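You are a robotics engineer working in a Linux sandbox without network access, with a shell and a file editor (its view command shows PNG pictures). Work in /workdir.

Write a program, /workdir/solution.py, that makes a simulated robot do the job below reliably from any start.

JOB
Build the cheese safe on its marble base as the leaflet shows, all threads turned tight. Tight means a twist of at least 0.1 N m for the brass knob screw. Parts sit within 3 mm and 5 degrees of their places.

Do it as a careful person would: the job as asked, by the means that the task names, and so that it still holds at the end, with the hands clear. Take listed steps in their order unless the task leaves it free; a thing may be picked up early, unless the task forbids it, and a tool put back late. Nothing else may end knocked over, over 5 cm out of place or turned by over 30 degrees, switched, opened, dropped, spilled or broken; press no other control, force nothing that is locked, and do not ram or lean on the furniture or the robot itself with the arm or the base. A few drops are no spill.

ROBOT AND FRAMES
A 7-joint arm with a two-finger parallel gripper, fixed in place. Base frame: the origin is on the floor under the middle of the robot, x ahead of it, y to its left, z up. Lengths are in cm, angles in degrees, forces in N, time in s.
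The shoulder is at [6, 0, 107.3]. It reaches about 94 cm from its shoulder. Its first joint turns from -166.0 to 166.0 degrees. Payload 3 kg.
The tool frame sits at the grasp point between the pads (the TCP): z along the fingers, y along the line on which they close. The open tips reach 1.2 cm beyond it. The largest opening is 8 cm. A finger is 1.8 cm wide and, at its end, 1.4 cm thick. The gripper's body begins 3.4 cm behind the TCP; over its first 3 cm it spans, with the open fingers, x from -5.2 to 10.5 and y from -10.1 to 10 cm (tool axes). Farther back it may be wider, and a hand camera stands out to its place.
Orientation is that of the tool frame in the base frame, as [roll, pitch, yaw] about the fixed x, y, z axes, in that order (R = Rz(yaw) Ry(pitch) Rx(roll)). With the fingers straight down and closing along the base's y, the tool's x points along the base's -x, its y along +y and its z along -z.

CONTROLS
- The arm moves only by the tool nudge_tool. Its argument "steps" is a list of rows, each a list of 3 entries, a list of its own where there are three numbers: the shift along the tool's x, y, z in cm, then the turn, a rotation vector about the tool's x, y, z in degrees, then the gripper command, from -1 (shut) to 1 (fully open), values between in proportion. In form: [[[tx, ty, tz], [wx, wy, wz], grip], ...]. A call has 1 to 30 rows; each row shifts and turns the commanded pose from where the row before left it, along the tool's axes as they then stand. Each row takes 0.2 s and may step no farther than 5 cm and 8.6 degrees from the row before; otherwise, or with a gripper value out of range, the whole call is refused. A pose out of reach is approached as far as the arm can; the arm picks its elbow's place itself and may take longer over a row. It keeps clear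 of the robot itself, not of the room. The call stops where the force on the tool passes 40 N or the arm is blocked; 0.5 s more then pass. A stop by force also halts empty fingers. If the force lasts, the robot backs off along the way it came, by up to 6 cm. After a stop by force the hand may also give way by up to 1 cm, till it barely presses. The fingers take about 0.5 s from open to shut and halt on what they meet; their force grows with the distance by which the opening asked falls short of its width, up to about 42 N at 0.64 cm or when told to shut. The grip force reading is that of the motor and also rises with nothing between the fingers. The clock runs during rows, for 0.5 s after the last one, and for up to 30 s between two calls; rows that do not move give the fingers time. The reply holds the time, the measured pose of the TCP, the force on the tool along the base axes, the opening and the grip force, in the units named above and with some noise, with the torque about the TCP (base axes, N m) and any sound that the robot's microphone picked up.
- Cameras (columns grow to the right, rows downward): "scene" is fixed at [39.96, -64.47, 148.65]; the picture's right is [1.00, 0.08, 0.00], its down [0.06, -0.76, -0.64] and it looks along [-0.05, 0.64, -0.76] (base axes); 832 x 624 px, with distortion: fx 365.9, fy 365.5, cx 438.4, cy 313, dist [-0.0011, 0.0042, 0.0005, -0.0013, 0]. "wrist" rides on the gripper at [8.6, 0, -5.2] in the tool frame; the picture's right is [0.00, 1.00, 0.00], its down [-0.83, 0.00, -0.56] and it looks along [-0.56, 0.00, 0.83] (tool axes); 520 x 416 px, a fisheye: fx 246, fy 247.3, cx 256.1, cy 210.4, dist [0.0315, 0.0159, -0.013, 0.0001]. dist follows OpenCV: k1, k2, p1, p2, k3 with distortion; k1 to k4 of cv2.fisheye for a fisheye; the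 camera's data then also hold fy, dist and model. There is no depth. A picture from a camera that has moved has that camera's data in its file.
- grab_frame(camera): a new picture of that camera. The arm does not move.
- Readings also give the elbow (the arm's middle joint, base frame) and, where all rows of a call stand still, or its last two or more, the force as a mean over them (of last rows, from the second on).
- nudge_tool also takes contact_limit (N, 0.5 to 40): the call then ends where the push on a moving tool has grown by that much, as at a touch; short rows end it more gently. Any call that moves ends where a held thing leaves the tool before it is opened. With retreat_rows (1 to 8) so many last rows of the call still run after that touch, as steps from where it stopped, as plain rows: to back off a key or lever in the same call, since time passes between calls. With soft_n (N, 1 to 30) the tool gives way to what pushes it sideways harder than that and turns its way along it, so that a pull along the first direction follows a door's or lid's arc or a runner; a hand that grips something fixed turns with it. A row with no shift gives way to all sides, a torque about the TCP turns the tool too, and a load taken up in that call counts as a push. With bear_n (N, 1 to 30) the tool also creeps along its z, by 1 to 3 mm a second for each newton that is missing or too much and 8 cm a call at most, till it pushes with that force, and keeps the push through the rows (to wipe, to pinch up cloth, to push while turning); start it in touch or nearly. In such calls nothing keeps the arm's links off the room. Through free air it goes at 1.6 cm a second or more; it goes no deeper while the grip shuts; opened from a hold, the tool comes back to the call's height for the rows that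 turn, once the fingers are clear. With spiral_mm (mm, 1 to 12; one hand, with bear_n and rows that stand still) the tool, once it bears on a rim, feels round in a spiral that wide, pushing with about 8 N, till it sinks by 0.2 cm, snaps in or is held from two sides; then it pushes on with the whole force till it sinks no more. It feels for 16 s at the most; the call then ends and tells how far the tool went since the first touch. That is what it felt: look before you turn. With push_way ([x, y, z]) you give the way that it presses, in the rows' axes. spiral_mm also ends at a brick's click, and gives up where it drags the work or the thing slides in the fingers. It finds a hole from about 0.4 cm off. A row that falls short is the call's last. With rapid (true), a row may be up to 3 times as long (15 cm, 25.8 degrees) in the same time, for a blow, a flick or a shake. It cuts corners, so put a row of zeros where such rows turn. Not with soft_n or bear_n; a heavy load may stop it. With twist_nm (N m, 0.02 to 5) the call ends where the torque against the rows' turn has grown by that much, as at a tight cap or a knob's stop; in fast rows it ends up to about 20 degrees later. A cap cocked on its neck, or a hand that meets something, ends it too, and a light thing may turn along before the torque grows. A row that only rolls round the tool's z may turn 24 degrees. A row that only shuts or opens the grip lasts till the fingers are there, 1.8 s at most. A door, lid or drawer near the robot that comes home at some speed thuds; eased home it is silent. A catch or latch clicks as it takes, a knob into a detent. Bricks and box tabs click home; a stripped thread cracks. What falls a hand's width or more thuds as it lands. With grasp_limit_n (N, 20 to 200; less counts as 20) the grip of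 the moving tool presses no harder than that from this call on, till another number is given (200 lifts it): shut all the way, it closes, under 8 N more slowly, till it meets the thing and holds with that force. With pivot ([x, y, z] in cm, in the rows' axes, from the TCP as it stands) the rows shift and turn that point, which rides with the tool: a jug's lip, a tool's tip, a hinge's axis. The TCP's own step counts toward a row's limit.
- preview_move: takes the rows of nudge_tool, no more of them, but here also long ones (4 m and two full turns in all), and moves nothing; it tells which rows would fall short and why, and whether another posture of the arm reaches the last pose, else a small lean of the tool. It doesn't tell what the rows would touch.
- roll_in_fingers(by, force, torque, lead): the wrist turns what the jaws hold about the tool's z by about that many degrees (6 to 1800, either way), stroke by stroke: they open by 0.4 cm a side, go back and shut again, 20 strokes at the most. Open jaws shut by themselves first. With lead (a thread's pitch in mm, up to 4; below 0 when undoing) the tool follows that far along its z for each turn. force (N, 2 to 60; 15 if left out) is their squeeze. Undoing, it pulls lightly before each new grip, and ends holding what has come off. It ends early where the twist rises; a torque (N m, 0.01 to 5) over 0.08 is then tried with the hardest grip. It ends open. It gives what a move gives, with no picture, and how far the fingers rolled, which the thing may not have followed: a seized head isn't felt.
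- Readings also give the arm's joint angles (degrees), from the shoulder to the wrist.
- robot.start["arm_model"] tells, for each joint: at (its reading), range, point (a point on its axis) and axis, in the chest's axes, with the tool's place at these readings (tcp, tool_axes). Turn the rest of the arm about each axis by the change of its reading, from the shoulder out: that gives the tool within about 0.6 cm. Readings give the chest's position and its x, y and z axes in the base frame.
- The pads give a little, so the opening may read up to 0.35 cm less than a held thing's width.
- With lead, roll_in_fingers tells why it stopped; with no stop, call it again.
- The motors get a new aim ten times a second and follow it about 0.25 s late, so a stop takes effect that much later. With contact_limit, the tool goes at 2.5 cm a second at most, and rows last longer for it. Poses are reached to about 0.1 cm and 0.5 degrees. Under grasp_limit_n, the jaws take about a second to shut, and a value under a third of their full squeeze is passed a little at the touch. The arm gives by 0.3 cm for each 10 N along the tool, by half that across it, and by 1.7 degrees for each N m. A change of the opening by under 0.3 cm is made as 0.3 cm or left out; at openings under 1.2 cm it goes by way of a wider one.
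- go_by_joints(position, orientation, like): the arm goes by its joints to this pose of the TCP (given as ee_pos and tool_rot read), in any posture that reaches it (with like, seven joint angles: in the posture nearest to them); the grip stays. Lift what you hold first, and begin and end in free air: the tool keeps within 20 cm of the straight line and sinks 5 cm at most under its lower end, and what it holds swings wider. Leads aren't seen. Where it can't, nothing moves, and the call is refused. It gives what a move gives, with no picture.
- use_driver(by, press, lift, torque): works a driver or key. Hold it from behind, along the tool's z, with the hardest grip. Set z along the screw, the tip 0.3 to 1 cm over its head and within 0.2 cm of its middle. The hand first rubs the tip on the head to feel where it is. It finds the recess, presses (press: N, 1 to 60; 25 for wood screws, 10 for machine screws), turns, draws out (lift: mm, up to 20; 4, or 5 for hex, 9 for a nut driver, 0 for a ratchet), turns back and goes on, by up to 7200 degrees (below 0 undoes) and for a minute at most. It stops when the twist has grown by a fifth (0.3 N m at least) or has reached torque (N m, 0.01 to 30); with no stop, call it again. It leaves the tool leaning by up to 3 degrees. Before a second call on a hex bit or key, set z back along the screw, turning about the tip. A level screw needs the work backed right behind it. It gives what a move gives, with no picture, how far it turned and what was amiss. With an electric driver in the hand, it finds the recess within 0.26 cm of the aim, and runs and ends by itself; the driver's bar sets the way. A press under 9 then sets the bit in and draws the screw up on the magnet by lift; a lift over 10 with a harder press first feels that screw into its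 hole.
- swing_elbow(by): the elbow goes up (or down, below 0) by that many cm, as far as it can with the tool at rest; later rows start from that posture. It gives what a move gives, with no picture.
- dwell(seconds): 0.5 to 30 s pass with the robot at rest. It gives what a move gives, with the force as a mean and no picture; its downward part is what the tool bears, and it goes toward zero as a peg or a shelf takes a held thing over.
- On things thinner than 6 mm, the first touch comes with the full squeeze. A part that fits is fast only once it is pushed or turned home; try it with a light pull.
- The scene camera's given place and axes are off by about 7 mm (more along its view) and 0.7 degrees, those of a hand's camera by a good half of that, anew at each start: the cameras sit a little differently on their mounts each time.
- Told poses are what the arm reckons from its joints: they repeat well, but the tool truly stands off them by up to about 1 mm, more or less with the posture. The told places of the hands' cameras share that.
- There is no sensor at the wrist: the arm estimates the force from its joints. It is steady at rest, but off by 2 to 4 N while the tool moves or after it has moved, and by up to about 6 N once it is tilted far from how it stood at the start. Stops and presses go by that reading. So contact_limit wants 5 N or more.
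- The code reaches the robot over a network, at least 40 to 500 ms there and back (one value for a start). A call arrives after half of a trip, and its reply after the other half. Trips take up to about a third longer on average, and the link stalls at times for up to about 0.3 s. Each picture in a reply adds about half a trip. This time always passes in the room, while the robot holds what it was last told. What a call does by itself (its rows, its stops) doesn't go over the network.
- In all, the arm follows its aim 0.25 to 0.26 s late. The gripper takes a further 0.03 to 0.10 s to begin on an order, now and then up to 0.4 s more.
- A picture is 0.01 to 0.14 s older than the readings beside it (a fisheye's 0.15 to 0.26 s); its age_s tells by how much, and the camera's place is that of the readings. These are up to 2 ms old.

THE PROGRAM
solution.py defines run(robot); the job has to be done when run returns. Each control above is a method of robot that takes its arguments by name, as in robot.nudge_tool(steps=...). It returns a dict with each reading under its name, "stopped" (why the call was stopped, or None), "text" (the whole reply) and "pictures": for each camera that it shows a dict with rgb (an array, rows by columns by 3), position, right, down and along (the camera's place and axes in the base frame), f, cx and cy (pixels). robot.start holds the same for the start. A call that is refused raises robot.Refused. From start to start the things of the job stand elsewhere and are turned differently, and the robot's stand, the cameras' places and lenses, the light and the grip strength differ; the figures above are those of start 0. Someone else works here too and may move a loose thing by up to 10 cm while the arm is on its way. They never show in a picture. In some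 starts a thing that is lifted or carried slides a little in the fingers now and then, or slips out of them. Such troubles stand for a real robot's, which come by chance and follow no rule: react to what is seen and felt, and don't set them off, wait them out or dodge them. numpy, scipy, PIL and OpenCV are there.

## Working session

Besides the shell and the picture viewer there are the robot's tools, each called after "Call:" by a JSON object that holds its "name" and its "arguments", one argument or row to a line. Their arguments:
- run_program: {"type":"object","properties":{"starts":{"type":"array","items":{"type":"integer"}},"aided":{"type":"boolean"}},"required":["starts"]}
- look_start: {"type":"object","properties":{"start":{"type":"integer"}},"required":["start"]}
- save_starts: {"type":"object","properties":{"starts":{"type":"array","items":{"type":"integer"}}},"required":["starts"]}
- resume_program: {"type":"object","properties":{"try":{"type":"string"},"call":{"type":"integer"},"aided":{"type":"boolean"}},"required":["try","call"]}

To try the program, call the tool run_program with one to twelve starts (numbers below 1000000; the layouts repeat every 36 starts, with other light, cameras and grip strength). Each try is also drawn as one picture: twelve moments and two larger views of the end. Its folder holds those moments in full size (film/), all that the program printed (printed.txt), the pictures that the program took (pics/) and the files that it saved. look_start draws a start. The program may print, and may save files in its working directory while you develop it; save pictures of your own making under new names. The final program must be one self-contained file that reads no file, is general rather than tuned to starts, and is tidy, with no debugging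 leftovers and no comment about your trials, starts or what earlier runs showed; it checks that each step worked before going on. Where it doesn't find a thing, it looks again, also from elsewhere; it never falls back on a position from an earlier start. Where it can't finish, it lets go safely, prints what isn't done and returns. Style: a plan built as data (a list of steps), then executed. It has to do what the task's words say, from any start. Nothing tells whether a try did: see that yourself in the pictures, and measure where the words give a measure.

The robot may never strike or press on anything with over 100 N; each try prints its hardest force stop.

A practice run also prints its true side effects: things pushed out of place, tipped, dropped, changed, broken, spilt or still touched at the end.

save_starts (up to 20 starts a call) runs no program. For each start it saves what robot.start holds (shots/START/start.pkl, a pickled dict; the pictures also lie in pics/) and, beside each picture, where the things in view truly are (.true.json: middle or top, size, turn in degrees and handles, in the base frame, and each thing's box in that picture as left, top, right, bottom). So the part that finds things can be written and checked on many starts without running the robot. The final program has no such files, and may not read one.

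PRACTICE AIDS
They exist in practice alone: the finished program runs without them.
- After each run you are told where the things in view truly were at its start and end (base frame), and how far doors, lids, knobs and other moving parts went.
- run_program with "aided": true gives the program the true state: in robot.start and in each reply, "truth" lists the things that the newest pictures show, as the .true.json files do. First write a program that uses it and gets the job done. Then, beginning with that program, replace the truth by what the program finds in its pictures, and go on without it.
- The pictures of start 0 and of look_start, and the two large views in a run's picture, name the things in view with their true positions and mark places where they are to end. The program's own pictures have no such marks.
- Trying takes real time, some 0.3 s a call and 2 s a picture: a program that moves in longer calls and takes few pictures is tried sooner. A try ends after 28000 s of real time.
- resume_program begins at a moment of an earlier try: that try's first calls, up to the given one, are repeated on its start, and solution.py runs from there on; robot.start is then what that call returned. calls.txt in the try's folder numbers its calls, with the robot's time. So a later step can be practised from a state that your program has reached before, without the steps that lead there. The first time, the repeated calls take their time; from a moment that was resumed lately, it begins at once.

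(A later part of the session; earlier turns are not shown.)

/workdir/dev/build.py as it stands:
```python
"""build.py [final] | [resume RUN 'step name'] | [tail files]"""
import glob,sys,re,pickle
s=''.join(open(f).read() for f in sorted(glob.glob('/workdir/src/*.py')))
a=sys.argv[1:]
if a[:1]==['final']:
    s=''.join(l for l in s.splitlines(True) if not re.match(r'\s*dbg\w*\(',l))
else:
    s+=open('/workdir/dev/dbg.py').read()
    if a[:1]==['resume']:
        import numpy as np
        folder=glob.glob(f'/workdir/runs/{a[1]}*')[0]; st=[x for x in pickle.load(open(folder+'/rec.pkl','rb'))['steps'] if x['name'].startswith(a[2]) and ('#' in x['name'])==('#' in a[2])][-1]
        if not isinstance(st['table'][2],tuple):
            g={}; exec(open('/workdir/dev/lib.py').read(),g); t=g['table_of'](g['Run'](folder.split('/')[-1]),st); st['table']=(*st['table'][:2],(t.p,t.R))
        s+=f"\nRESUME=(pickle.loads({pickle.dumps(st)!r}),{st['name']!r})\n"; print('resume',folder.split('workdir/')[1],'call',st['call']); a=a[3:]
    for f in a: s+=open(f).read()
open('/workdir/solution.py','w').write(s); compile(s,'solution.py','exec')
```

```bash
cd /workdir && python3 dev/build.py final; python3 dev/lint.py; wc solution.py
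```

```text
unused globals ['run']
unread attrs set()
undefined set()
2947 lines
  2947  17937 148668 solution.py
```

```bash
cd /workdir && cp solution.py final_076.py && grep -n "open(\|truth\|pickle\|imwrite\|dbg" solution.py | head
```

```text
(no output)
```

Call:
{"name": "run_program", "arguments": {
  "starts": [87,88,89,90,91,92,93,94]
}}

```text
start 87: the program ran to its end; ended at 1243 s after 476 calls; force stops 0; side effects: none; picture: runs/076_start87/film.png
truly, at the start (base frame, cm): marble base middle [47.6, 46.4, 82.1], turned 138.0 degrees; beech spacer sleeve middle [42.8, 32.1, 76.1], turned -180.0 degrees; round cheese shelf middle [26.7, 56.3, 75.1], turned -41.0 degrees; grooved post middle [11.5, 65.1, 80.8], turned -51.0 degrees; grooved post middle [15.3, 60.5, 80.8], turned -51.0 degrees; grooved post middle [20.0, 64.3, 80.8], turned -51.0 degrees; grooved post middle [16.2, 68.9, 80.8], turned -51.0 degrees; gauze panel middle [60.8, 32.8, 79.7], turned -44.0 degrees; gauze panel middle [63.6, 35.7, 79.7], turned -44.0 degrees; gauze panel middle [66.4, 38.5, 79.7], turned -44.0 degrees; gauze panel middle [69.2, 41.4, 79.7], turned -44.0 degrees; green safe roof middle [35.9, 76.8, 75.4], turned 26.0 degrees; white china knob middle [59.4, 19.0, 75.0], turned 116.0 degrees; brass knob screw middle [72.7, 20.7, 78.0], turned -18.0 degrees; panel holder middle [65.0, 37.1, 75.3], turned -44.0 degrees; cross screwdriver middle [74.4, 26.2, 84.8], turned -112.0 degrees
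truly, at the end (base frame, cm): marble base middle [47.6, 46.4, 82.1], turned 138.0 degrees; beech spacer sleeve middle [47.6, 46.5, 78.3], turned -164.0 degrees; round cheese shelf middle [47.6, 46.4, 81.5], turned -83.0 degrees; grooved post middle [37.7, 45.9, 80.8], turned -42.0 degrees; grooved post middle [47.1, 56.4, 80.8], turned -132.0 degrees; grooved post middle [48.1, 36.6, 80.8], turned 49.0 degrees; grooved post middle [57.5, 47.0, 80.8], turned 137.0 degrees; gauze panel middle [42.4, 51.1, 81.1], turned 48.0 degrees; gauze panel middle [52.8, 41.8, 81.1], turned 48.0 degrees; gauze panel middle [52.3, 51.7, 81.1], turned 138.0 degrees; green safe roof middle [47.6, 46.5, 87.6], turned 48.0 degrees; white china knob middle [47.6, 46.5, 90.0], turned 133.0 degrees; brass knob screw middle [47.6, 46.4, 90.5], turned -3.0 degrees; cross screwdriver middle [74.6, 26.0, 84.8], turned -135.0 degrees; screwdriver holder middle [73.6, 23.5, 76.2], turned -18.0 degrees; panel holder middle [65.0, 37.1, 75.3], turned -44.0 degrees
run the screw into the knob: the screw did not run in
The cheese safe is built.

start 88: the program ran to its end; ended at 1251 s after 447 calls; force stops 0; side effects: none; picture: runs/076_start88/film.png
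truly, at the start (base frame, cm): marble base middle [46.8, 45.4, 82.1], turned 136.0 degrees; beech spacer sleeve middle [48.8, 21.3, 76.1], turned -74.0 degrees; round cheese shelf middle [24.6, 56.9, 75.1], turned -139.0 degrees; grooved post middle [10.5, 66.2, 80.8], turned -42.0 degrees; grooved post middle [15.0, 62.3, 80.8], turned -42.0 degrees; grooved post middle [18.9, 66.8, 80.8], turned -42.0 degrees; grooved post middle [14.5, 70.7, 80.8], turned -42.0 degrees; gauze panel middle [59.5, 30.0, 79.7], turned -48.0 degrees; gauze panel middle [62.5, 32.6, 79.7], turned -48.0 degrees; gauze panel middle [65.5, 35.3, 79.7], turned -48.0 degrees; gauze panel middle [68.5, 38.0, 79.7], turned -48.0 degrees; green safe roof middle [35.2, 72.9, 75.4], turned -149.0 degrees; white china knob middle [58.3, 19.2, 75.0], turned -140.0 degrees; brass knob screw middle [69.9, 20.0, 78.0], turned -56.0 degrees; cross screwdriver middle [74.7, 23.3, 84.8], turned -151.0 degrees; screwdriver holder middle [72.4, 21.7, 76.2], turned -56.0 degrees
truly, at the end (base frame, cm): marble base middle [46.8, 45.4, 82.1], turned 136.0 degrees; beech spacer sleeve middle [46.7, 45.5, 78.3], turned -58.0 degrees; round cheese shelf middle [46.8, 45.4, 81.5], turned 171.0 degrees; grooved post middle [36.9, 45.4, 80.8], turned -45.0 degrees; grooved post middle [46.7, 55.3, 80.8], turned -135.0 degrees; grooved post middle [46.8, 35.5, 80.8], turned 45.0 degrees; grooved post middle [56.7, 45.5, 80.8], turned 136.0 degrees; gauze panel middle [41.8, 50.3, 81.1], turned 46.0 degrees; gauze panel middle [51.8, 40.5, 81.1], turned 46.0 degrees; gauze panel middle [51.7, 50.4, 81.1], turned 135.0 degrees; green safe roof middle [46.8, 45.5, 87.6], turned -135.0 degrees; white china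 knob middle [46.8, 45.5, 90.0], turned -127.0 degrees; brass knob screw middle [46.8, 45.4, 90.5], turned -167.0 degrees; cross screwdriver middle [74.5, 23.2, 84.8], turned -150.0 degrees; screwdriver holder middle [72.2, 21.6, 76.2], turned -56.0 degrees; panel holder middle [64.0, 34.0, 75.3], turned -48.0 degrees
The cheese safe is built.

start 89: the program ran to its end; ended at 2152 s after 804 calls; force stops 0; side effects: none; picture: runs/076_start89/film.png
truly, at the start (base frame, cm): marble base middle [49.6, 42.6, 82.1], turned -36.0 degrees; beech spacer sleeve middle [62.1, 53.6, 76.1], turned 179.0 degrees; round cheese shelf middle [29.5, 47.9, 75.1], turned -41.0 degrees; grooved post middle [14.6, 60.2, 80.8], turned -61.0 degrees; grooved post middle [17.5, 54.9, 80.8], turned -61.0 degrees; grooved post middle [22.8, 57.9, 80.8], turned -61.0 degrees; grooved post middle [19.8, 63.1, 80.8], turned -61.0 degrees; gauze panel middle [67.9, 31.0, 79.7], turned -47.0 degrees; gauze panel middle [70.8, 33.7, 79.7], turned -47.0 degrees; gauze panel middle [73.7, 36.4, 79.7], turned -47.0 degrees; gauze panel middle [76.7, 39.1, 79.7], turned -47.0 degrees; green safe roof middle [34.9, 69.4, 75.4], turned 50.0 degrees; white china knob middle [39.4, 32.1, 75.0], turned 93.0 degrees; cross screwdriver middle [70.2, 13.4, 84.8], turned -139.0 degrees; screwdriver holder middle [68.2, 11.4, 76.2], turned -45.0 degrees; panel holder middle [72.3, 35.1, 75.3], turned -47.0 degrees
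truly, at the end (base frame, cm): marble base middle [49.6, 42.5, 82.1], turned -36.0 degrees; grooved post middle [48.1, 52.3, 80.8], turned -126.0 degrees; grooved post middle [39.8, 41.0, 80.8], turned -36.0 degrees; gauze panel middle [44.0, 46.7, 81.1], turned 54.0 degrees; green safe roof middle [49.7, 42.5, 87.6], turned 54.0 degrees; white china knob middle [49.6, 42.6, 90.0], turned 87.0 degrees; brass knob screw middle [49.6, 42.5, 90.5], turned -25.0 degrees; cross screwdriver middle [70.3, 14.2, 84.8], turned 82.0 degrees; screwdriver holder middle [68.2, 11.4, 76.2], turned -46.0 degrees; panel holder middle [71.8, 34.9, 75.3], turned -47.0 degrees
slide the sleeve over the rod: it slipped out of the fingers
slide the sleeve over the rod: it slipped out of the fingers
put the screwdriver back: it slipped out of the fingers
put the screwdriver back: it slipped out of the fingers
put the screwdriver back: the driver does not go in
put the screwdriver back: it slipped out of the fingers
The cheese safe is built.

start 90: the program ran to its end; ended at 1112 s after 419 calls; force stops 0; side effects: none; picture: runs/076_start90/film.png
truly, at the start (base frame, cm): marble base middle [51.4, 43.0, 82.1], turned -44.0 degrees; beech spacer sleeve middle [48.5, 20.7, 76.1], turned -142.0 degrees; round cheese shelf middle [30.8, 50.2, 75.1], turned 37.0 degrees; grooved post middle [16.1, 61.6, 80.8], turned -30.0 degrees; grooved post middle [21.3, 58.6, 80.8], turned -30.0 degrees; grooved post middle [24.3, 63.8, 80.8], turned -30.0 degrees; grooved post middle [19.1, 66.8, 80.8], turned -30.0 degrees; gauze panel middle [64.8, 27.5, 79.7], turned -36.0 degrees; gauze panel middle [67.1, 30.7, 79.7], turned -36.0 degrees; gauze panel middle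 [69.5, 33.9, 79.7], turned -36.0 degrees; gauze panel middle [71.9, 37.2, 79.7], turned -36.0 degrees; green safe roof middle [40.7, 71.4, 75.4], turned -52.0 degrees; white china knob middle [81.7, 21.5, 75.0], turned -25.0 degrees; cross screwdriver middle [69.5, 12.8, 84.8], turned -136.0 degrees; screwdriver holder middle [67.7, 10.7, 76.2], turned -41.0 degrees
truly, at the end (base frame, cm): marble base middle [51.4, 43.0, 82.1], turned -44.0 degrees; beech spacer sleeve middle [51.5, 42.9, 78.3], turned -125.0 degrees; round cheese shelf middle [51.4, 42.9, 81.5], turned -7.0 degrees; grooved post middle [41.6, 42.9, 80.8], turned -44.0 degrees; grooved post middle [51.3, 52.9, 80.8], turned -135.0 degrees; grooved post middle [51.5, 33.1, 80.8], turned 46.0 degrees; grooved post middle [61.4, 43.1, 80.8], turned 136.0 degrees; gauze panel middle [46.4, 47.9, 81.1], turned 46.0 degrees; gauze panel middle [46.5, 38.0, 81.1], turned -45.0 degrees; gauze panel middle [56.4, 38.1, 81.1], turned 45.0 degrees; gauze panel middle [56.4, 47.9, 81.1], turned -44.0 degrees; green safe roof middle [51.5, 43.0, 87.6], turned -44.0 degrees; white china knob middle [51.4, 42.9, 90.0], turned -100.0 degrees; brass knob screw middle [51.4, 43.0, 90.5], turned -1.0 degrees; cross screwdriver middle [69.6, 12.8, 84.8], turned -134.0 degrees; screwdriver holder middle [67.7, 10.7, 76.2], turned -42.0 degrees
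The cheese safe is built.

start 91: the program ran to its end; ended at 1417 s after 496 calls; force stops 0; side effects: none; picture: runs/076_start91/film.png
truly, at the start (base frame, cm): marble base middle [47.0, 33.5, 82.1], turned -40.0 degrees; beech spacer sleeve middle [80.7, 30.5, 76.1], turned 127.0 degrees; round cheese shelf middle [29.2, 41.0, 75.1], turned -43.0 degrees; grooved post middle [15.6, 54.6, 80.8], turned -60.0 degrees; grooved post middle [18.5, 49.4, 80.8], turned -60.0 degrees; grooved post middle [23.7, 52.4, 80.8], turned -60.0 degrees; grooved post middle [20.8, 57.6, 80.8], turned -60.0 degrees; gauze panel middle [61.5, 20.7, 79.7], turned -52.0 degrees; gauze panel middle [64.6, 23.1, 79.7], turned -52.0 degrees; gauze panel middle [67.8, 25.6, 79.7], turned -52.0 degrees; gauze panel middle [70.9, 28.1, 79.7], turned -52.0 degrees; green safe roof middle [39.6, 62.1, 75.4], turned -25.0 degrees; white china knob middle [69.5, 40.3, 75.0], turned 130.0 degrees; post holder middle [19.7, 53.5, 75.1], turned -60.0 degrees
truly, at the end (base frame, cm): marble base middle [40.4, 37.5, 82.1], turned -41.0 degrees; beech spacer sleeve middle [43.1, 40.9, 77.4], turned -10.0 degrees; round cheese shelf middle [40.4, 37.5, 79.5], turned -53.0 degrees; grooved post middle [41.1, 27.6, 80.8], turned 49.0 degrees; grooved post middle [39.6, 47.4, 80.8], turned -131.0 degrees; grooved post middle [30.5, 36.8, 80.8], turned -41.0 degrees; grooved post middle [50.3, 38.2, 80.8], turned 139.0 degrees; gauze panel middle [35.1, 42.0, 81.1], turned 49.0 degrees; gauze panel middle [35.8, 32.2, 81.1], turned -40.0 degrees; gauze panel middle [45.7, 32.9, 81.1], turned 49.0 degrees; gauze panel middle [45.0, 42.8, 81.1], turned -41.0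 degrees; green safe roof middle [40.4, 37.5, 87.6], turned -41.0 degrees; white china knob middle [40.3, 37.5, 90.0], turned 147.0 degrees; brass knob screw middle [40.4, 37.5, 90.5], turned 14.0 degrees; cross screwdriver middle [69.1, 4.2, 84.8], turned -115.0 degrees; screwdriver holder middle [67.2, 2.4, 76.2], turned -54.0 degrees
slide the sleeve over the rod: it slipped out of the fingers
slide the shelf over the rod: the hand cannot get at the shelf
put on the roof: it slipped out of the fingers
The cheese safe is built.

start 92: the program ran to its end; ended at 1297 s after 439 calls; force stops 0; side effects: none; picture: runs/076_start92/film.png
truly, at the start (base frame, cm): marble base middle [41.9, 55.8, 82.1], turned -46.0 degrees; beech spacer sleeve middle [34.8, 39.9, 76.1], turned 58.0 degrees; round cheese shelf middle [18.0, 57.8, 75.1], turned -40.0 degrees; grooved post middle [6.7, 72.4, 80.8], turned -61.0 degrees; grooved post middle [9.7, 67.1, 80.8], turned -61.0 degrees; grooved post middle [14.9, 70.1, 80.8], turned -61.0 degrees; grooved post middle [12.0, 75.3, 80.8], turned -61.0 degrees; gauze panel middle [53.4, 37.0, 79.7], turned -34.0 degrees; gauze panel middle [55.6, 40.3, 79.7], turned -34.0 degrees; gauze panel middle [57.9, 43.7, 79.7], turned -34.0 degrees; gauze panel middle [60.1, 47.0, 79.7], turned -34.0 degrees; green safe roof middle [32.6, 78.5, 75.4], turned -54.0 degrees; white china knob middle [52.8, 20.7, 75.0], turned 97.0 degrees; brass knob screw middle [68.0, 25.6, 78.0], turned -7.0 degrees; cross screwdriver middle [68.7, 31.3, 84.8], turned -101.0 degrees; panel holder middle [56.8, 42.0, 75.3], turned -34.0 degrees
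truly, at the end (base frame, cm): marble base middle [42.0, 55.8, 82.1], turned -46.0 degrees; beech spacer sleeve middle [42.0, 55.8, 78.3], turned 73.0 degrees; round cheese shelf middle [42.0, 55.8, 81.5], turned -56.0 degrees; grooved post middle [41.7, 45.9, 80.8], turned 44.0 degrees; grooved post middle [51.9, 55.6, 80.8], turned 133.0 degrees; gauze panel middle [46.8, 50.8, 81.1], turned 44.0 degrees; gauze panel middle [47.0, 60.6, 81.1], turned 134.0 degrees; green safe roof middle [42.0, 55.8, 87.6], turned -47.0 degrees; white china knob middle [42.0, 55.8, 90.0], turned 139.0 degrees; brass knob screw middle [42.0, 55.8, 90.5], turned -7.0 degrees; cross screwdriver middle [68.7, 31.3, 84.8], turned -99.0 degrees; screwdriver holder middle [68.4, 28.6, 76.2], turned -7.0 degrees; panel holder middle [56.8, 42.0, 75.3], turned -34.0 degrees
The cheese safe is built.

start 93: the program ran to its end; ended at 1305 s after 425 calls; force stops 0; side effects: none; picture: runs/076_start93/film.png
truly, at the start (base frame, cm): marble base middle [39.8, 40.4, 82.1], turned -50.0 degrees; beech spacer sleeve middle [54.3, 62.1, 76.1], turned -2.0 degrees; round cheese shelf middle [10.8, 68.4, 75.1], turned -62.0 degrees; grooved post middle [16.5, 52.4, 80.8], turned -56.0 degrees; grooved post middle [19.8, 47.4, 80.8], turned -56.0 degrees; grooved post middle [24.8, 50.7, 80.8], turned -56.0 degrees; grooved post middle [21.5, 55.7, 80.8], turned -56.0 degrees; gauze panel middle [53.6, 25.9, 79.7], turned -55.0 degrees; gauze panel middle [56.8, 28.2, 79.7], turned -55.0 degrees; gauze panel middle [60.1, 30.4, 79.7], turned -55.0 degrees; gauze panel middle [63.4, 32.7, 79.7], turned -55.0 degrees; green safe roof middle [33.7, 64.4, 75.4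], turned -49.0 degrees; white china knob middle [45.4, 22.3, 75.0], turned -145.0 degrees; post holder middle [20.6, 51.5, 75.1], turned -56.0 degrees
truly, at the end (base frame, cm): marble base middle [39.8, 40.4, 82.1], turned -50.0 degrees; beech spacer sleeve middle [39.8, 40.3, 78.3], turned 10.0 degrees; round cheese shelf middle [39.8, 40.4, 81.5], turned -93.0 degrees; grooved post middle [40.6, 50.2, 80.8], turned -140.0 degrees; grooved post middle [39.0, 30.5, 80.8], turned 40.0 degrees; grooved post middle [49.7, 39.6, 80.8], turned 130.0 degrees; gauze panel middle [34.5, 35.8, 81.1], turned 131.0 degrees; gauze panel middle [44.4, 35.1, 81.1], turned 40.0 degrees; green safe roof middle [39.8, 40.4, 87.6], turned -50.0 degrees; white china knob middle [39.8, 40.4, 90.0], turned -166.0 degrees; brass knob screw middle [39.8, 40.4, 90.5], turned -9.0 degrees; cross screwdriver middle [76.5, 24.1, 84.8], turned -119.0 degrees; screwdriver holder middle [75.2, 21.5, 76.2], turned -26.0 degrees; panel holder middle [58.5, 29.3, 75.3], turned -55.0 degrees
The cheese safe is built.

start 94: the program ran to its end; ended at 1292 s after 410 calls; force stops 0; side effects: none; picture: runs/076_start94/film.png
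truly, at the start (base frame, cm): marble base middle [46.7, 39.6, 82.1], turned -45.0 degrees; beech spacer sleeve middle [53.2, 10.0, 76.1], turned -38.0 degrees; round cheese shelf middle [26.0, 43.8, 75.1], turned 29.0 degrees; grooved post middle [11.9, 55.2, 80.8], turned -36.0 degrees; grooved post middle [16.7, 51.7, 80.8], turned -36.0 degrees; grooved post middle [20.2, 56.5, 80.8], turned -36.0 degrees; grooved post middle [15.4, 60.0, 80.8], turned -36.0 degrees; gauze panel middle [62.7, 25.0, 79.7], turned -39.0 degrees; gauze panel middle [65.2, 28.1, 79.7], turned -39.0 degrees; gauze panel middle [67.7, 31.3, 79.7], turned -39.0 degrees; gauze panel middle [70.2, 34.4, 79.7], turned -39.0 degrees; green safe roof middle [30.5, 68.8, 75.4], turned 124.0 degrees; white china knob middle [51.7, 20.7, 75.0], turned 133.0 degrees; brass knob screw middle [71.5, 11.5, 78.0], turned -20.0 degrees; post holder middle [16.0, 55.8, 75.1], turned -36.0 degrees
truly, at the end (base frame, cm): marble base middle [44.7, 44.6, 82.1], turned -44.0 degrees; beech spacer sleeve middle [50.3, 27.2, 75.2], turned 48.0 degrees; round cheese shelf middle [44.7, 44.6, 77.3], turned -11.0 degrees; grooved post middle [11.9, 55.2, 80.8], turned -36.0 degrees; grooved post middle [16.7, 51.7, 80.8], turned -36.0 degrees; grooved post middle [20.2, 56.5, 80.8], turned -36.0 degrees; grooved post middle [15.4, 60.0, 80.8], turned -36.0 degrees; gauze panel middle [62.7, 25.0, 79.7], turned -39.0 degrees; gauze panel middle [65.2, 28.1, 79.7], turned -39.0 degrees; gauze panel middle [67.7, 31.3, 79.7], turned -39.0 degrees; gauze panel middle [70.2, 34.4, 79.7], turned -39.0 degrees; green safe roof middle [30.5, 68.8, 75.4], turned 124.0 degrees; white china knob middle [51.7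, 20.7, 75.0], turned 133.0 degrees; brass knob screw middle [71.5, 11.5, 78.0], turned -20.0 degrees; leaflet middle [74.5, 55.0, 87.3], turned -47.0 degrees; panel holder middle [66.5, 29.7, 75.3], turned -39.0 degrees
slide the sleeve over the rod: it slipped out of the fingers
slide the shelf over the rod: the hand cannot get at the shelf
slide the shelf over the rod: the hand cannot get at the shelf
slide the shelf over the rod: the hand cannot get at the shelf
slide the shelf over the rod: the hand cannot get at the shelf
slide the shelf over the rod: the hand cannot get at the shelf
slide the shelf over the rod: the hand cannot get at the shelf
slide the shelf over the rod: the hand cannot get at the shelf
slide the shelf over the rod: the hand cannot get at the shelf
slide the shelf over the rod: the hand cannot get at the shelf
slide the shelf over the rod: the hand cannot get at the shelf
slide the shelf over the rod: the hand cannot get at the shelf
slide the shelf over the rod: the hand cannot get at the shelf
Not done: slide the shelf over the rod; make room to work; see how the posts are turned; set post 1; set post 2; set post 3; set post 4; check the posts; slide in panel 1; slide in panel 2; slide in panel 3; slide in panel 4; put on the roof; put on the knob; run the screw into the knob; tighten the screw; put the screwdriver back; push its block back.
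```

```bash
cd /workdir; cat dev/ev.sh; head -c 600 runs/076_start91/calls.txt; echo; cat src/i_job.py | head -330
```

```text
#!/bin/bash
# events of a run
grep -v '^  \. \|^   view\|^   fit\|^elbow\|^TRUTH .* \[\]$' runs/$1/trace.txt | awk '/^guess/{n++; if(n>1) next; sub(/\) \(.*/,""); } !/^guess/{n=0} {print}' | cut -c1-${2:-110}
1 4.5 s nudge_tool
2 4.7 s grab_frame
3 8.2 s nudge_tool
4 8.4 s grab_frame
5 11.8 s nudge_tool
6 12.1 s grab_frame
7 15.9 s nudge_tool
8 16.1 s grab_frame
9 20.0 s nudge_tool
10 20.2 s grab_frame
11 24.1 s nudge_tool
12 24.3 s grab_frame
13 28.1 s nudge_tool
14 28.4 s grab_frame
15 32.2 s nudge_tool
16 32.5 s grab_frame
17 36.3 s nudge_tool
18 36.5 s grab_frame
19 40.4 s nudge_tool
20 40.6 s grab_frame
21 44.1 s nudge_tool
22 44.3 s grab_frame
23 47.7 s nudge_tool
24 48.0 s grab_frame
25 51.4 s nudge_tool
26 51.6 s grab_frame
27 58.4 s nudge_tool
28 58.6 s grab_frame
29 63.9 s nudge_tool
30 6


# --------------------------------------------------------------------------------------- job

# For the parts that go over the rod: the height of the foot at the end, and the farthest that it may drop.
ON_ROD = {"sleeve": (SLAB, 11), "shelf": (SLAB + SLEEVE_HIGH, 7), "roof": (ROOF_SEAT, 0), "knob": (KNOB_SEAT, 0.3)}
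TWIST = 0.35            # N m, for the knob screw


class Job:
    """The steps of the job. Each raises Trouble if it did not work, and can then be run again."""

    def __init__(self, robot):
        self.robot, self.arm = robot, Arm(robot)
        self.bench = Bench(self.arm)
        self.hands = Hands(self.bench)
        self.base = self.views = None

    def find_base(self):
        bench = self.bench
        self.views = bench.survey()
        bench.things, bench.table_z = [], table_height_of(self.views)
        bench.table_tint = table_tint_of(self.views, bench.table_z)
        if not bench.discover("base", bench.chart(self.views), rough=True):
            raise Trouble("the base was not found")
        self.base = bench.one("base")
        if not bench.calibrate():
            raise Trouble("the base could not be measured")
        for view in self.views:
            view.tool = skewed(view.tool, self.arm.skew)

    def find_parts(self):
        bench = self.bench
        chart = bench.chart(self.views or bench.survey(turned=-8))
        self.views = None
        bench.find_table(chart)
        missing = [kind for kind in LOOKS if not bench.all(kind) and not bench.discover(kind, chart)]
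        if set(missing) - {"leaflet"}:
            raise Trouble("not found: " + ", ".join(missing))

    def slide_on(self, kind):
        """Puts a part over the rod; first slides the base aside if the rod is in the arm's way to it."""
        hands, part, (height, drop) = self.hands, self.bench.one(kind), ON_ROD[kind]
        seats = Seat(self.base, Pose(height * Z), ROD_TOP - height, drop).turned(90 if kind == "roof" else 30)
        if kind != "knob" and not (part.carrier or part.lost or part.fallen):
            if kind == "roof":      # in the hand it hides most of the view
                self.views_round(self.base, 45)
            hands.make_way(self.base, lambda: 0.1 - hands.best_grasp(part, seats, -1)[0], 12, *BY_ROD)
        hands.transfer(part, seats)

    def make_room(self):
        """Brings the base within reach, and slides the knob away if the safe would leave no room to take it."""
        knob = self.bench.one("knob")
        self.hands.bring_base_near()

        def lack():
            return 4.8 - norm(np.maximum(np.abs(self.base.pose.inverse()(knob.pose.p)[:2]) - 9.2, 0))

        self.hands.make_way(knob, lack, 9, [grasp for _, grasp in grasps_of(knob, Pose())], HANDLING["knob"].width)

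    def next_of(self, kind):
        """Of the parts of a kind that are not in the safe, one that is astray but not hemmed in, or the nearest."""
        return min((part for part in self.bench.all(kind) if part.lost or part.carrier is not self.base),
                   key=lambda part: (part.hemmed_in, isinstance(part.carrier, Thing) and not part.lost,
                                     norm(part.pose.p - SHOULDER)))

    def views_round(self, thing, *yaws):
        self.arm.grip(OPEN)
        return [self.hands.see(thing, lambda: Pose(thing.pose.p, pointing(azimuth(thing.pose.p) + yaw)))
                for yaw in yaws or (-35, 55, 145)]

    def read_grooves(self):
        """Finds which way each post's grooves face."""
        bench, stand = self.bench, self.bench.one("stand")
        views = self.views_round(stand)
        for post in bench.load(stand):
            fits = [bench.fit(post, views, (0.15, 0.15, 0.03, 0.5, 0.5, 2), post.pose @ Pose.upright((0, 0, 0), yaw))
                    for yaw in range(0, 360, 90)]
            post.pose = max(fits, key=lambda fit: fit.quality).pose
            bench.mend_grooves(post, views)

    def set_post(self, corner):
        x, y = corner
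        place = Pose.upright((x, y, SOCKET_FLOOR), heading((-x, -y)) - 45)
        self.hands.transfer(self.next_of("post"), [Seat(self.base, place, SLAB - SOCKET_FLOOR)])

    def measure_leans(self):
        """Measures how the posts lean in their sockets, and returns the views."""
        bench, views = self.bench, self.views_round(self.base)
        for post in bench.all("post"):
            post.pose = bench.fit(post, views, (0.02, 0.02, 0.02, 0.5, 0.5, 1), moves=LEANT_IN_HOLE, enough=0.75).pose
        self.hands.troubled = False
        return views

    def check_posts(self):
        """Measures the posts, and sets one anew if its grooves do not face the other posts."""
        bench = self.bench
        for corner in CORNERS:
            if all(post.lost or post.carrier is not self.base or norm(post.place.p[:2] - corner) > 2
                   for post in bench.all("post")):
                self.set_post(corner)
        views = self.measure_leans()
        for post in bench.all("post"):
            if bench.mend_grooves(post, views):
                post.hand_to(None)
                post.fallen = True
                raise Trouble("a post is turned the wrong way")

    def bring_rack_near(self):
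        """Draws the rack nearer by its nearest panel if the hand could not get at the farthest."""
        rack, rule = self.bench.one("rack"), HANDLING["panel"]
        panels = sorted(self.bench.load(rack), key=lambda panel: norm(panel.pose.p - SHOULDER))
        if panels:
            tops = [(*panel.place.p[:2], RACK_HIGH + rule.height + 0.9) for panel in panels]
            grasps = [panels[0].place @ Pose(rule.height * Z, pointing(yaw)) for yaw in (0, 180)]
            most = int(9 - 2 * norm(rack.slid)) / 2     # it has to end within 5 cm of its place
            self.hands.make_way(rack, lambda: lack_of_reach(rack.pose(tops)), most, grasps, rule.width, panels[0])

    def set_panel(self, side):
        self.bring_rack_near()
        panel = self.next_of("panel")
        if self.hands.troubled and panel.carrier is self.bench.one("rack") and not panel.lost:
            self.measure_leans()
        tops = [min((post.place(POST_HIGH * Z) for post in self.bench.all("post")),
                    key=lambda top: norm(top[:2] - CORNERS[corner % 4])) for corner in (side, side + 1)]
        place = Pose.upright((*(tops[0] + tops[1])[:2] / 2, SLAB), heading(tops[1] - tops[0]))
        self.hands.transfer(panel, Seat(self.base, place, POST_TOP - SLAB, 3).turned(180))

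    def bring_block_near(self):
        """Draws the screwdriver's block nearer if the hand could not lift the screwdriver out."""
        block, driver = self.bench.one("block"), self.bench.one("driver")
        if driver.carrier is block:
            self.hands.make_way(block, lambda: lack_of_reach(driver.pose(DRIVER_OUT)), 9, *BY_BLOCK)

    def push_block_back(self):
        block = self.bench.one("block")
        if norm(block.slid) > 2.5:
            self.hands.slide(block, -block.slid, *BY_BLOCK)

    def set_screw(self):
        """Puts the screw into the knob, turns it down with the fingers and feels how high its head stands."""
        arm, hands, base, screw = self.arm, self.hands, self.base, self.bench.one("screw")
        self.bring_block_near()
        if screw not in self.bench.memory:
            self.bench.memorise(screw, [0.7 * screw.pose.p + 0.3 * base.pose.p, base.pose.p])
        hands.transfer(screw, Seat(base, Pose((KNOB_TOP - 0.9) * Z), 0.9, 0.4).turned(30))

        def tool():
            return Pose(base.pose((KNOB_TOP + 1.75) * Z), pointing(azimuth(base.pose.p) + 45))

        hands.see(base, tool)
        arm.grip(2.2)
        arm.creep(tool().raised(3))
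        self.bench.confirm(base, arm.picture(), 0.15)
        arm.move(tool().raised(3))
        arm.creep(tool())
        arm.grip(0)
        if arm.width < 0.25:
            screw.lost = True
            raise Trouble("the screw is not in the knob")
        for _ in range(3):
            arm.note(self.robot.roll_in_fingers(by=720, force=15, torque=0.06, lead=0.8))
            if arm.stopped:
                break
        arm.grip(2.2)
        arm.lift(4, 9)
        top = hands.touch(base.pose((KNOB_TOP + 0.4) * Z), tool().R) - KNOB_TOP
        dbg("screw top", top)
        screw.lost = top < 0.15
        if not 0.15 < top < 0.65:
            raise Trouble("the screw did not run in")
        screw.place = Pose((KNOB_TOP - 1.3) * Z)

    def take_driver(self):
        """Takes the screwdriver from its block, along its axis."""
        arm, bench, hands, driver = self.arm, self.bench, self.hands, self.bench.one("driver")
        if driver.home:
            hands.transfer(driver, hands.rests(driver))
        self.bring_block_near()
        arm.grip(OPEN)
        views = []
        for yaw in (0, 90):
            R = min((pointing(driver.pose.yaw + yaw + flip) for flip in (0, 180)),
                    key=lambda R: abs(wrist_roll(Pose(driver.pose.p, R)) - 45))
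            views.append(hands.see(driver, lambda: Pose(driver.pose.p - 2 * toward(hand_yaw(R)), R)))
        driver.home = driver.home or Seat(driver.carrier, driver.place, BLOCK_HIGH - driver.place.p[2], 0.5)
        bench.fit_lean(driver, views, 0)
        hands.pick(driver, [driver.home])

    def tighten(self):
        arm, bench, hands, base, driver = self.arm, self.bench, self.hands, self.base, self.bench.one("driver")
        rule = HANDLING["driver"]
        self.take_driver()

        def tool(offset=np.zeros(3)):
            R = pointing(azimuth(base.pose.p) + 45)
            return Pose(base.pose(offset + (KNOB_TOP + 1.0) * Z) - R @ driver.place.p, R)

        def check_hold(view):
            hands.measure_hold(driver, view)
            if arm.width < rule.width - 0.3 or tilt_of(driver.place) > 3:
                raise Trouble("the screwdriver has shifted in the fingers")

        check_hold(hands.see(base, tool))
        for offset in OFFSETS[:6]:
            arm.creep(tool())
            view = arm.picture()
            check_hold(view)
            bench.confirm(base, view, 0.15)
            arm.move(tool(offset))
            reply = self.robot.use_driver(by=720, press=10, lift=4, torque=TWIST)
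            arm.note(reply)
            depth = driver.pose.p[2] - base.pose.p[2] - KNOB_TOP
            dbg("driven", reply.get("turned"), arm.stopped, depth)
            arm.move(arm.aim.raised(1.5))
            if "twist" in (reply["stopped"] or "") and depth < 0.7:
                return
        raise Trouble("the screw did not come tight")

    def return_driver(self):
        driver = self.bench.one("driver")
        self.hands.transfer(driver, self.hands.rests(driver))

    def withdraw(self):
        """Sets down what the hand still holds, and takes the hand up and away."""
        if self.hands.held:
            self.hands.put_away(self.hands.held)
        if self.bench.table:
            self.bench.fly(self.arm.aim)


PLAN = [("find the base", Job.find_base),
        ("find the parts", Job.find_parts),
        ("slide the sleeve over the rod", Job.slide_on, "sleeve"),
        ("slide the shelf over the rod", Job.slide_on, "shelf"),
        ("make room to work", Job.make_room),
        ("see how the posts are turned", Job.read_grooves),
        *[(f"set post {i + 1}", Job.set_post, corner) for i, corner in enumerate(CORNERS)],
        ("check the posts", Job.check_posts),
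        *[(f"slide in panel {side + 1}", Job.set_panel, side) for side in range(4)],
        ("put on the roof", Job.slide_on, "roof"),
        ("put on the knob", Job.slide_on, "knob"),
        ("run the screw into the knob", Job.set_screw),
        ("tighten the screw", Job.tighten),
        ("put the screwdriver back", Job.return_driver),
        ("push its block back", Job.push_block_back),
        ("take the hand away", Job.withdraw)]


def attempt(job, name, step, *arguments):
    """Runs a step until it has worked, twelve times at the most; tells whether it did."""
    dbg_step(job, name)
    for failures in range(12):
        try:
            if failures:
                job.hands.recover()
            job.hands.take_stock()
            step(job, *arguments)
            return True
        except Exception as trouble:        # whatever it is, the hand has to get clear and try again
            print(f"{name}: {trouble}")
            dbg_trouble(name, trouble)
    return False


def run(robot):
    job = Job(robot)
    for index, entry in enumerate(PLAN):
        if not attempt(job, *entry):
            attempt(job, *PLAN[-1])
            print("Not done: " + "; ".join(name for name, *_ in PLAN[index:-1]) + ".")
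            return
    print("The cheese safe is built.")
```

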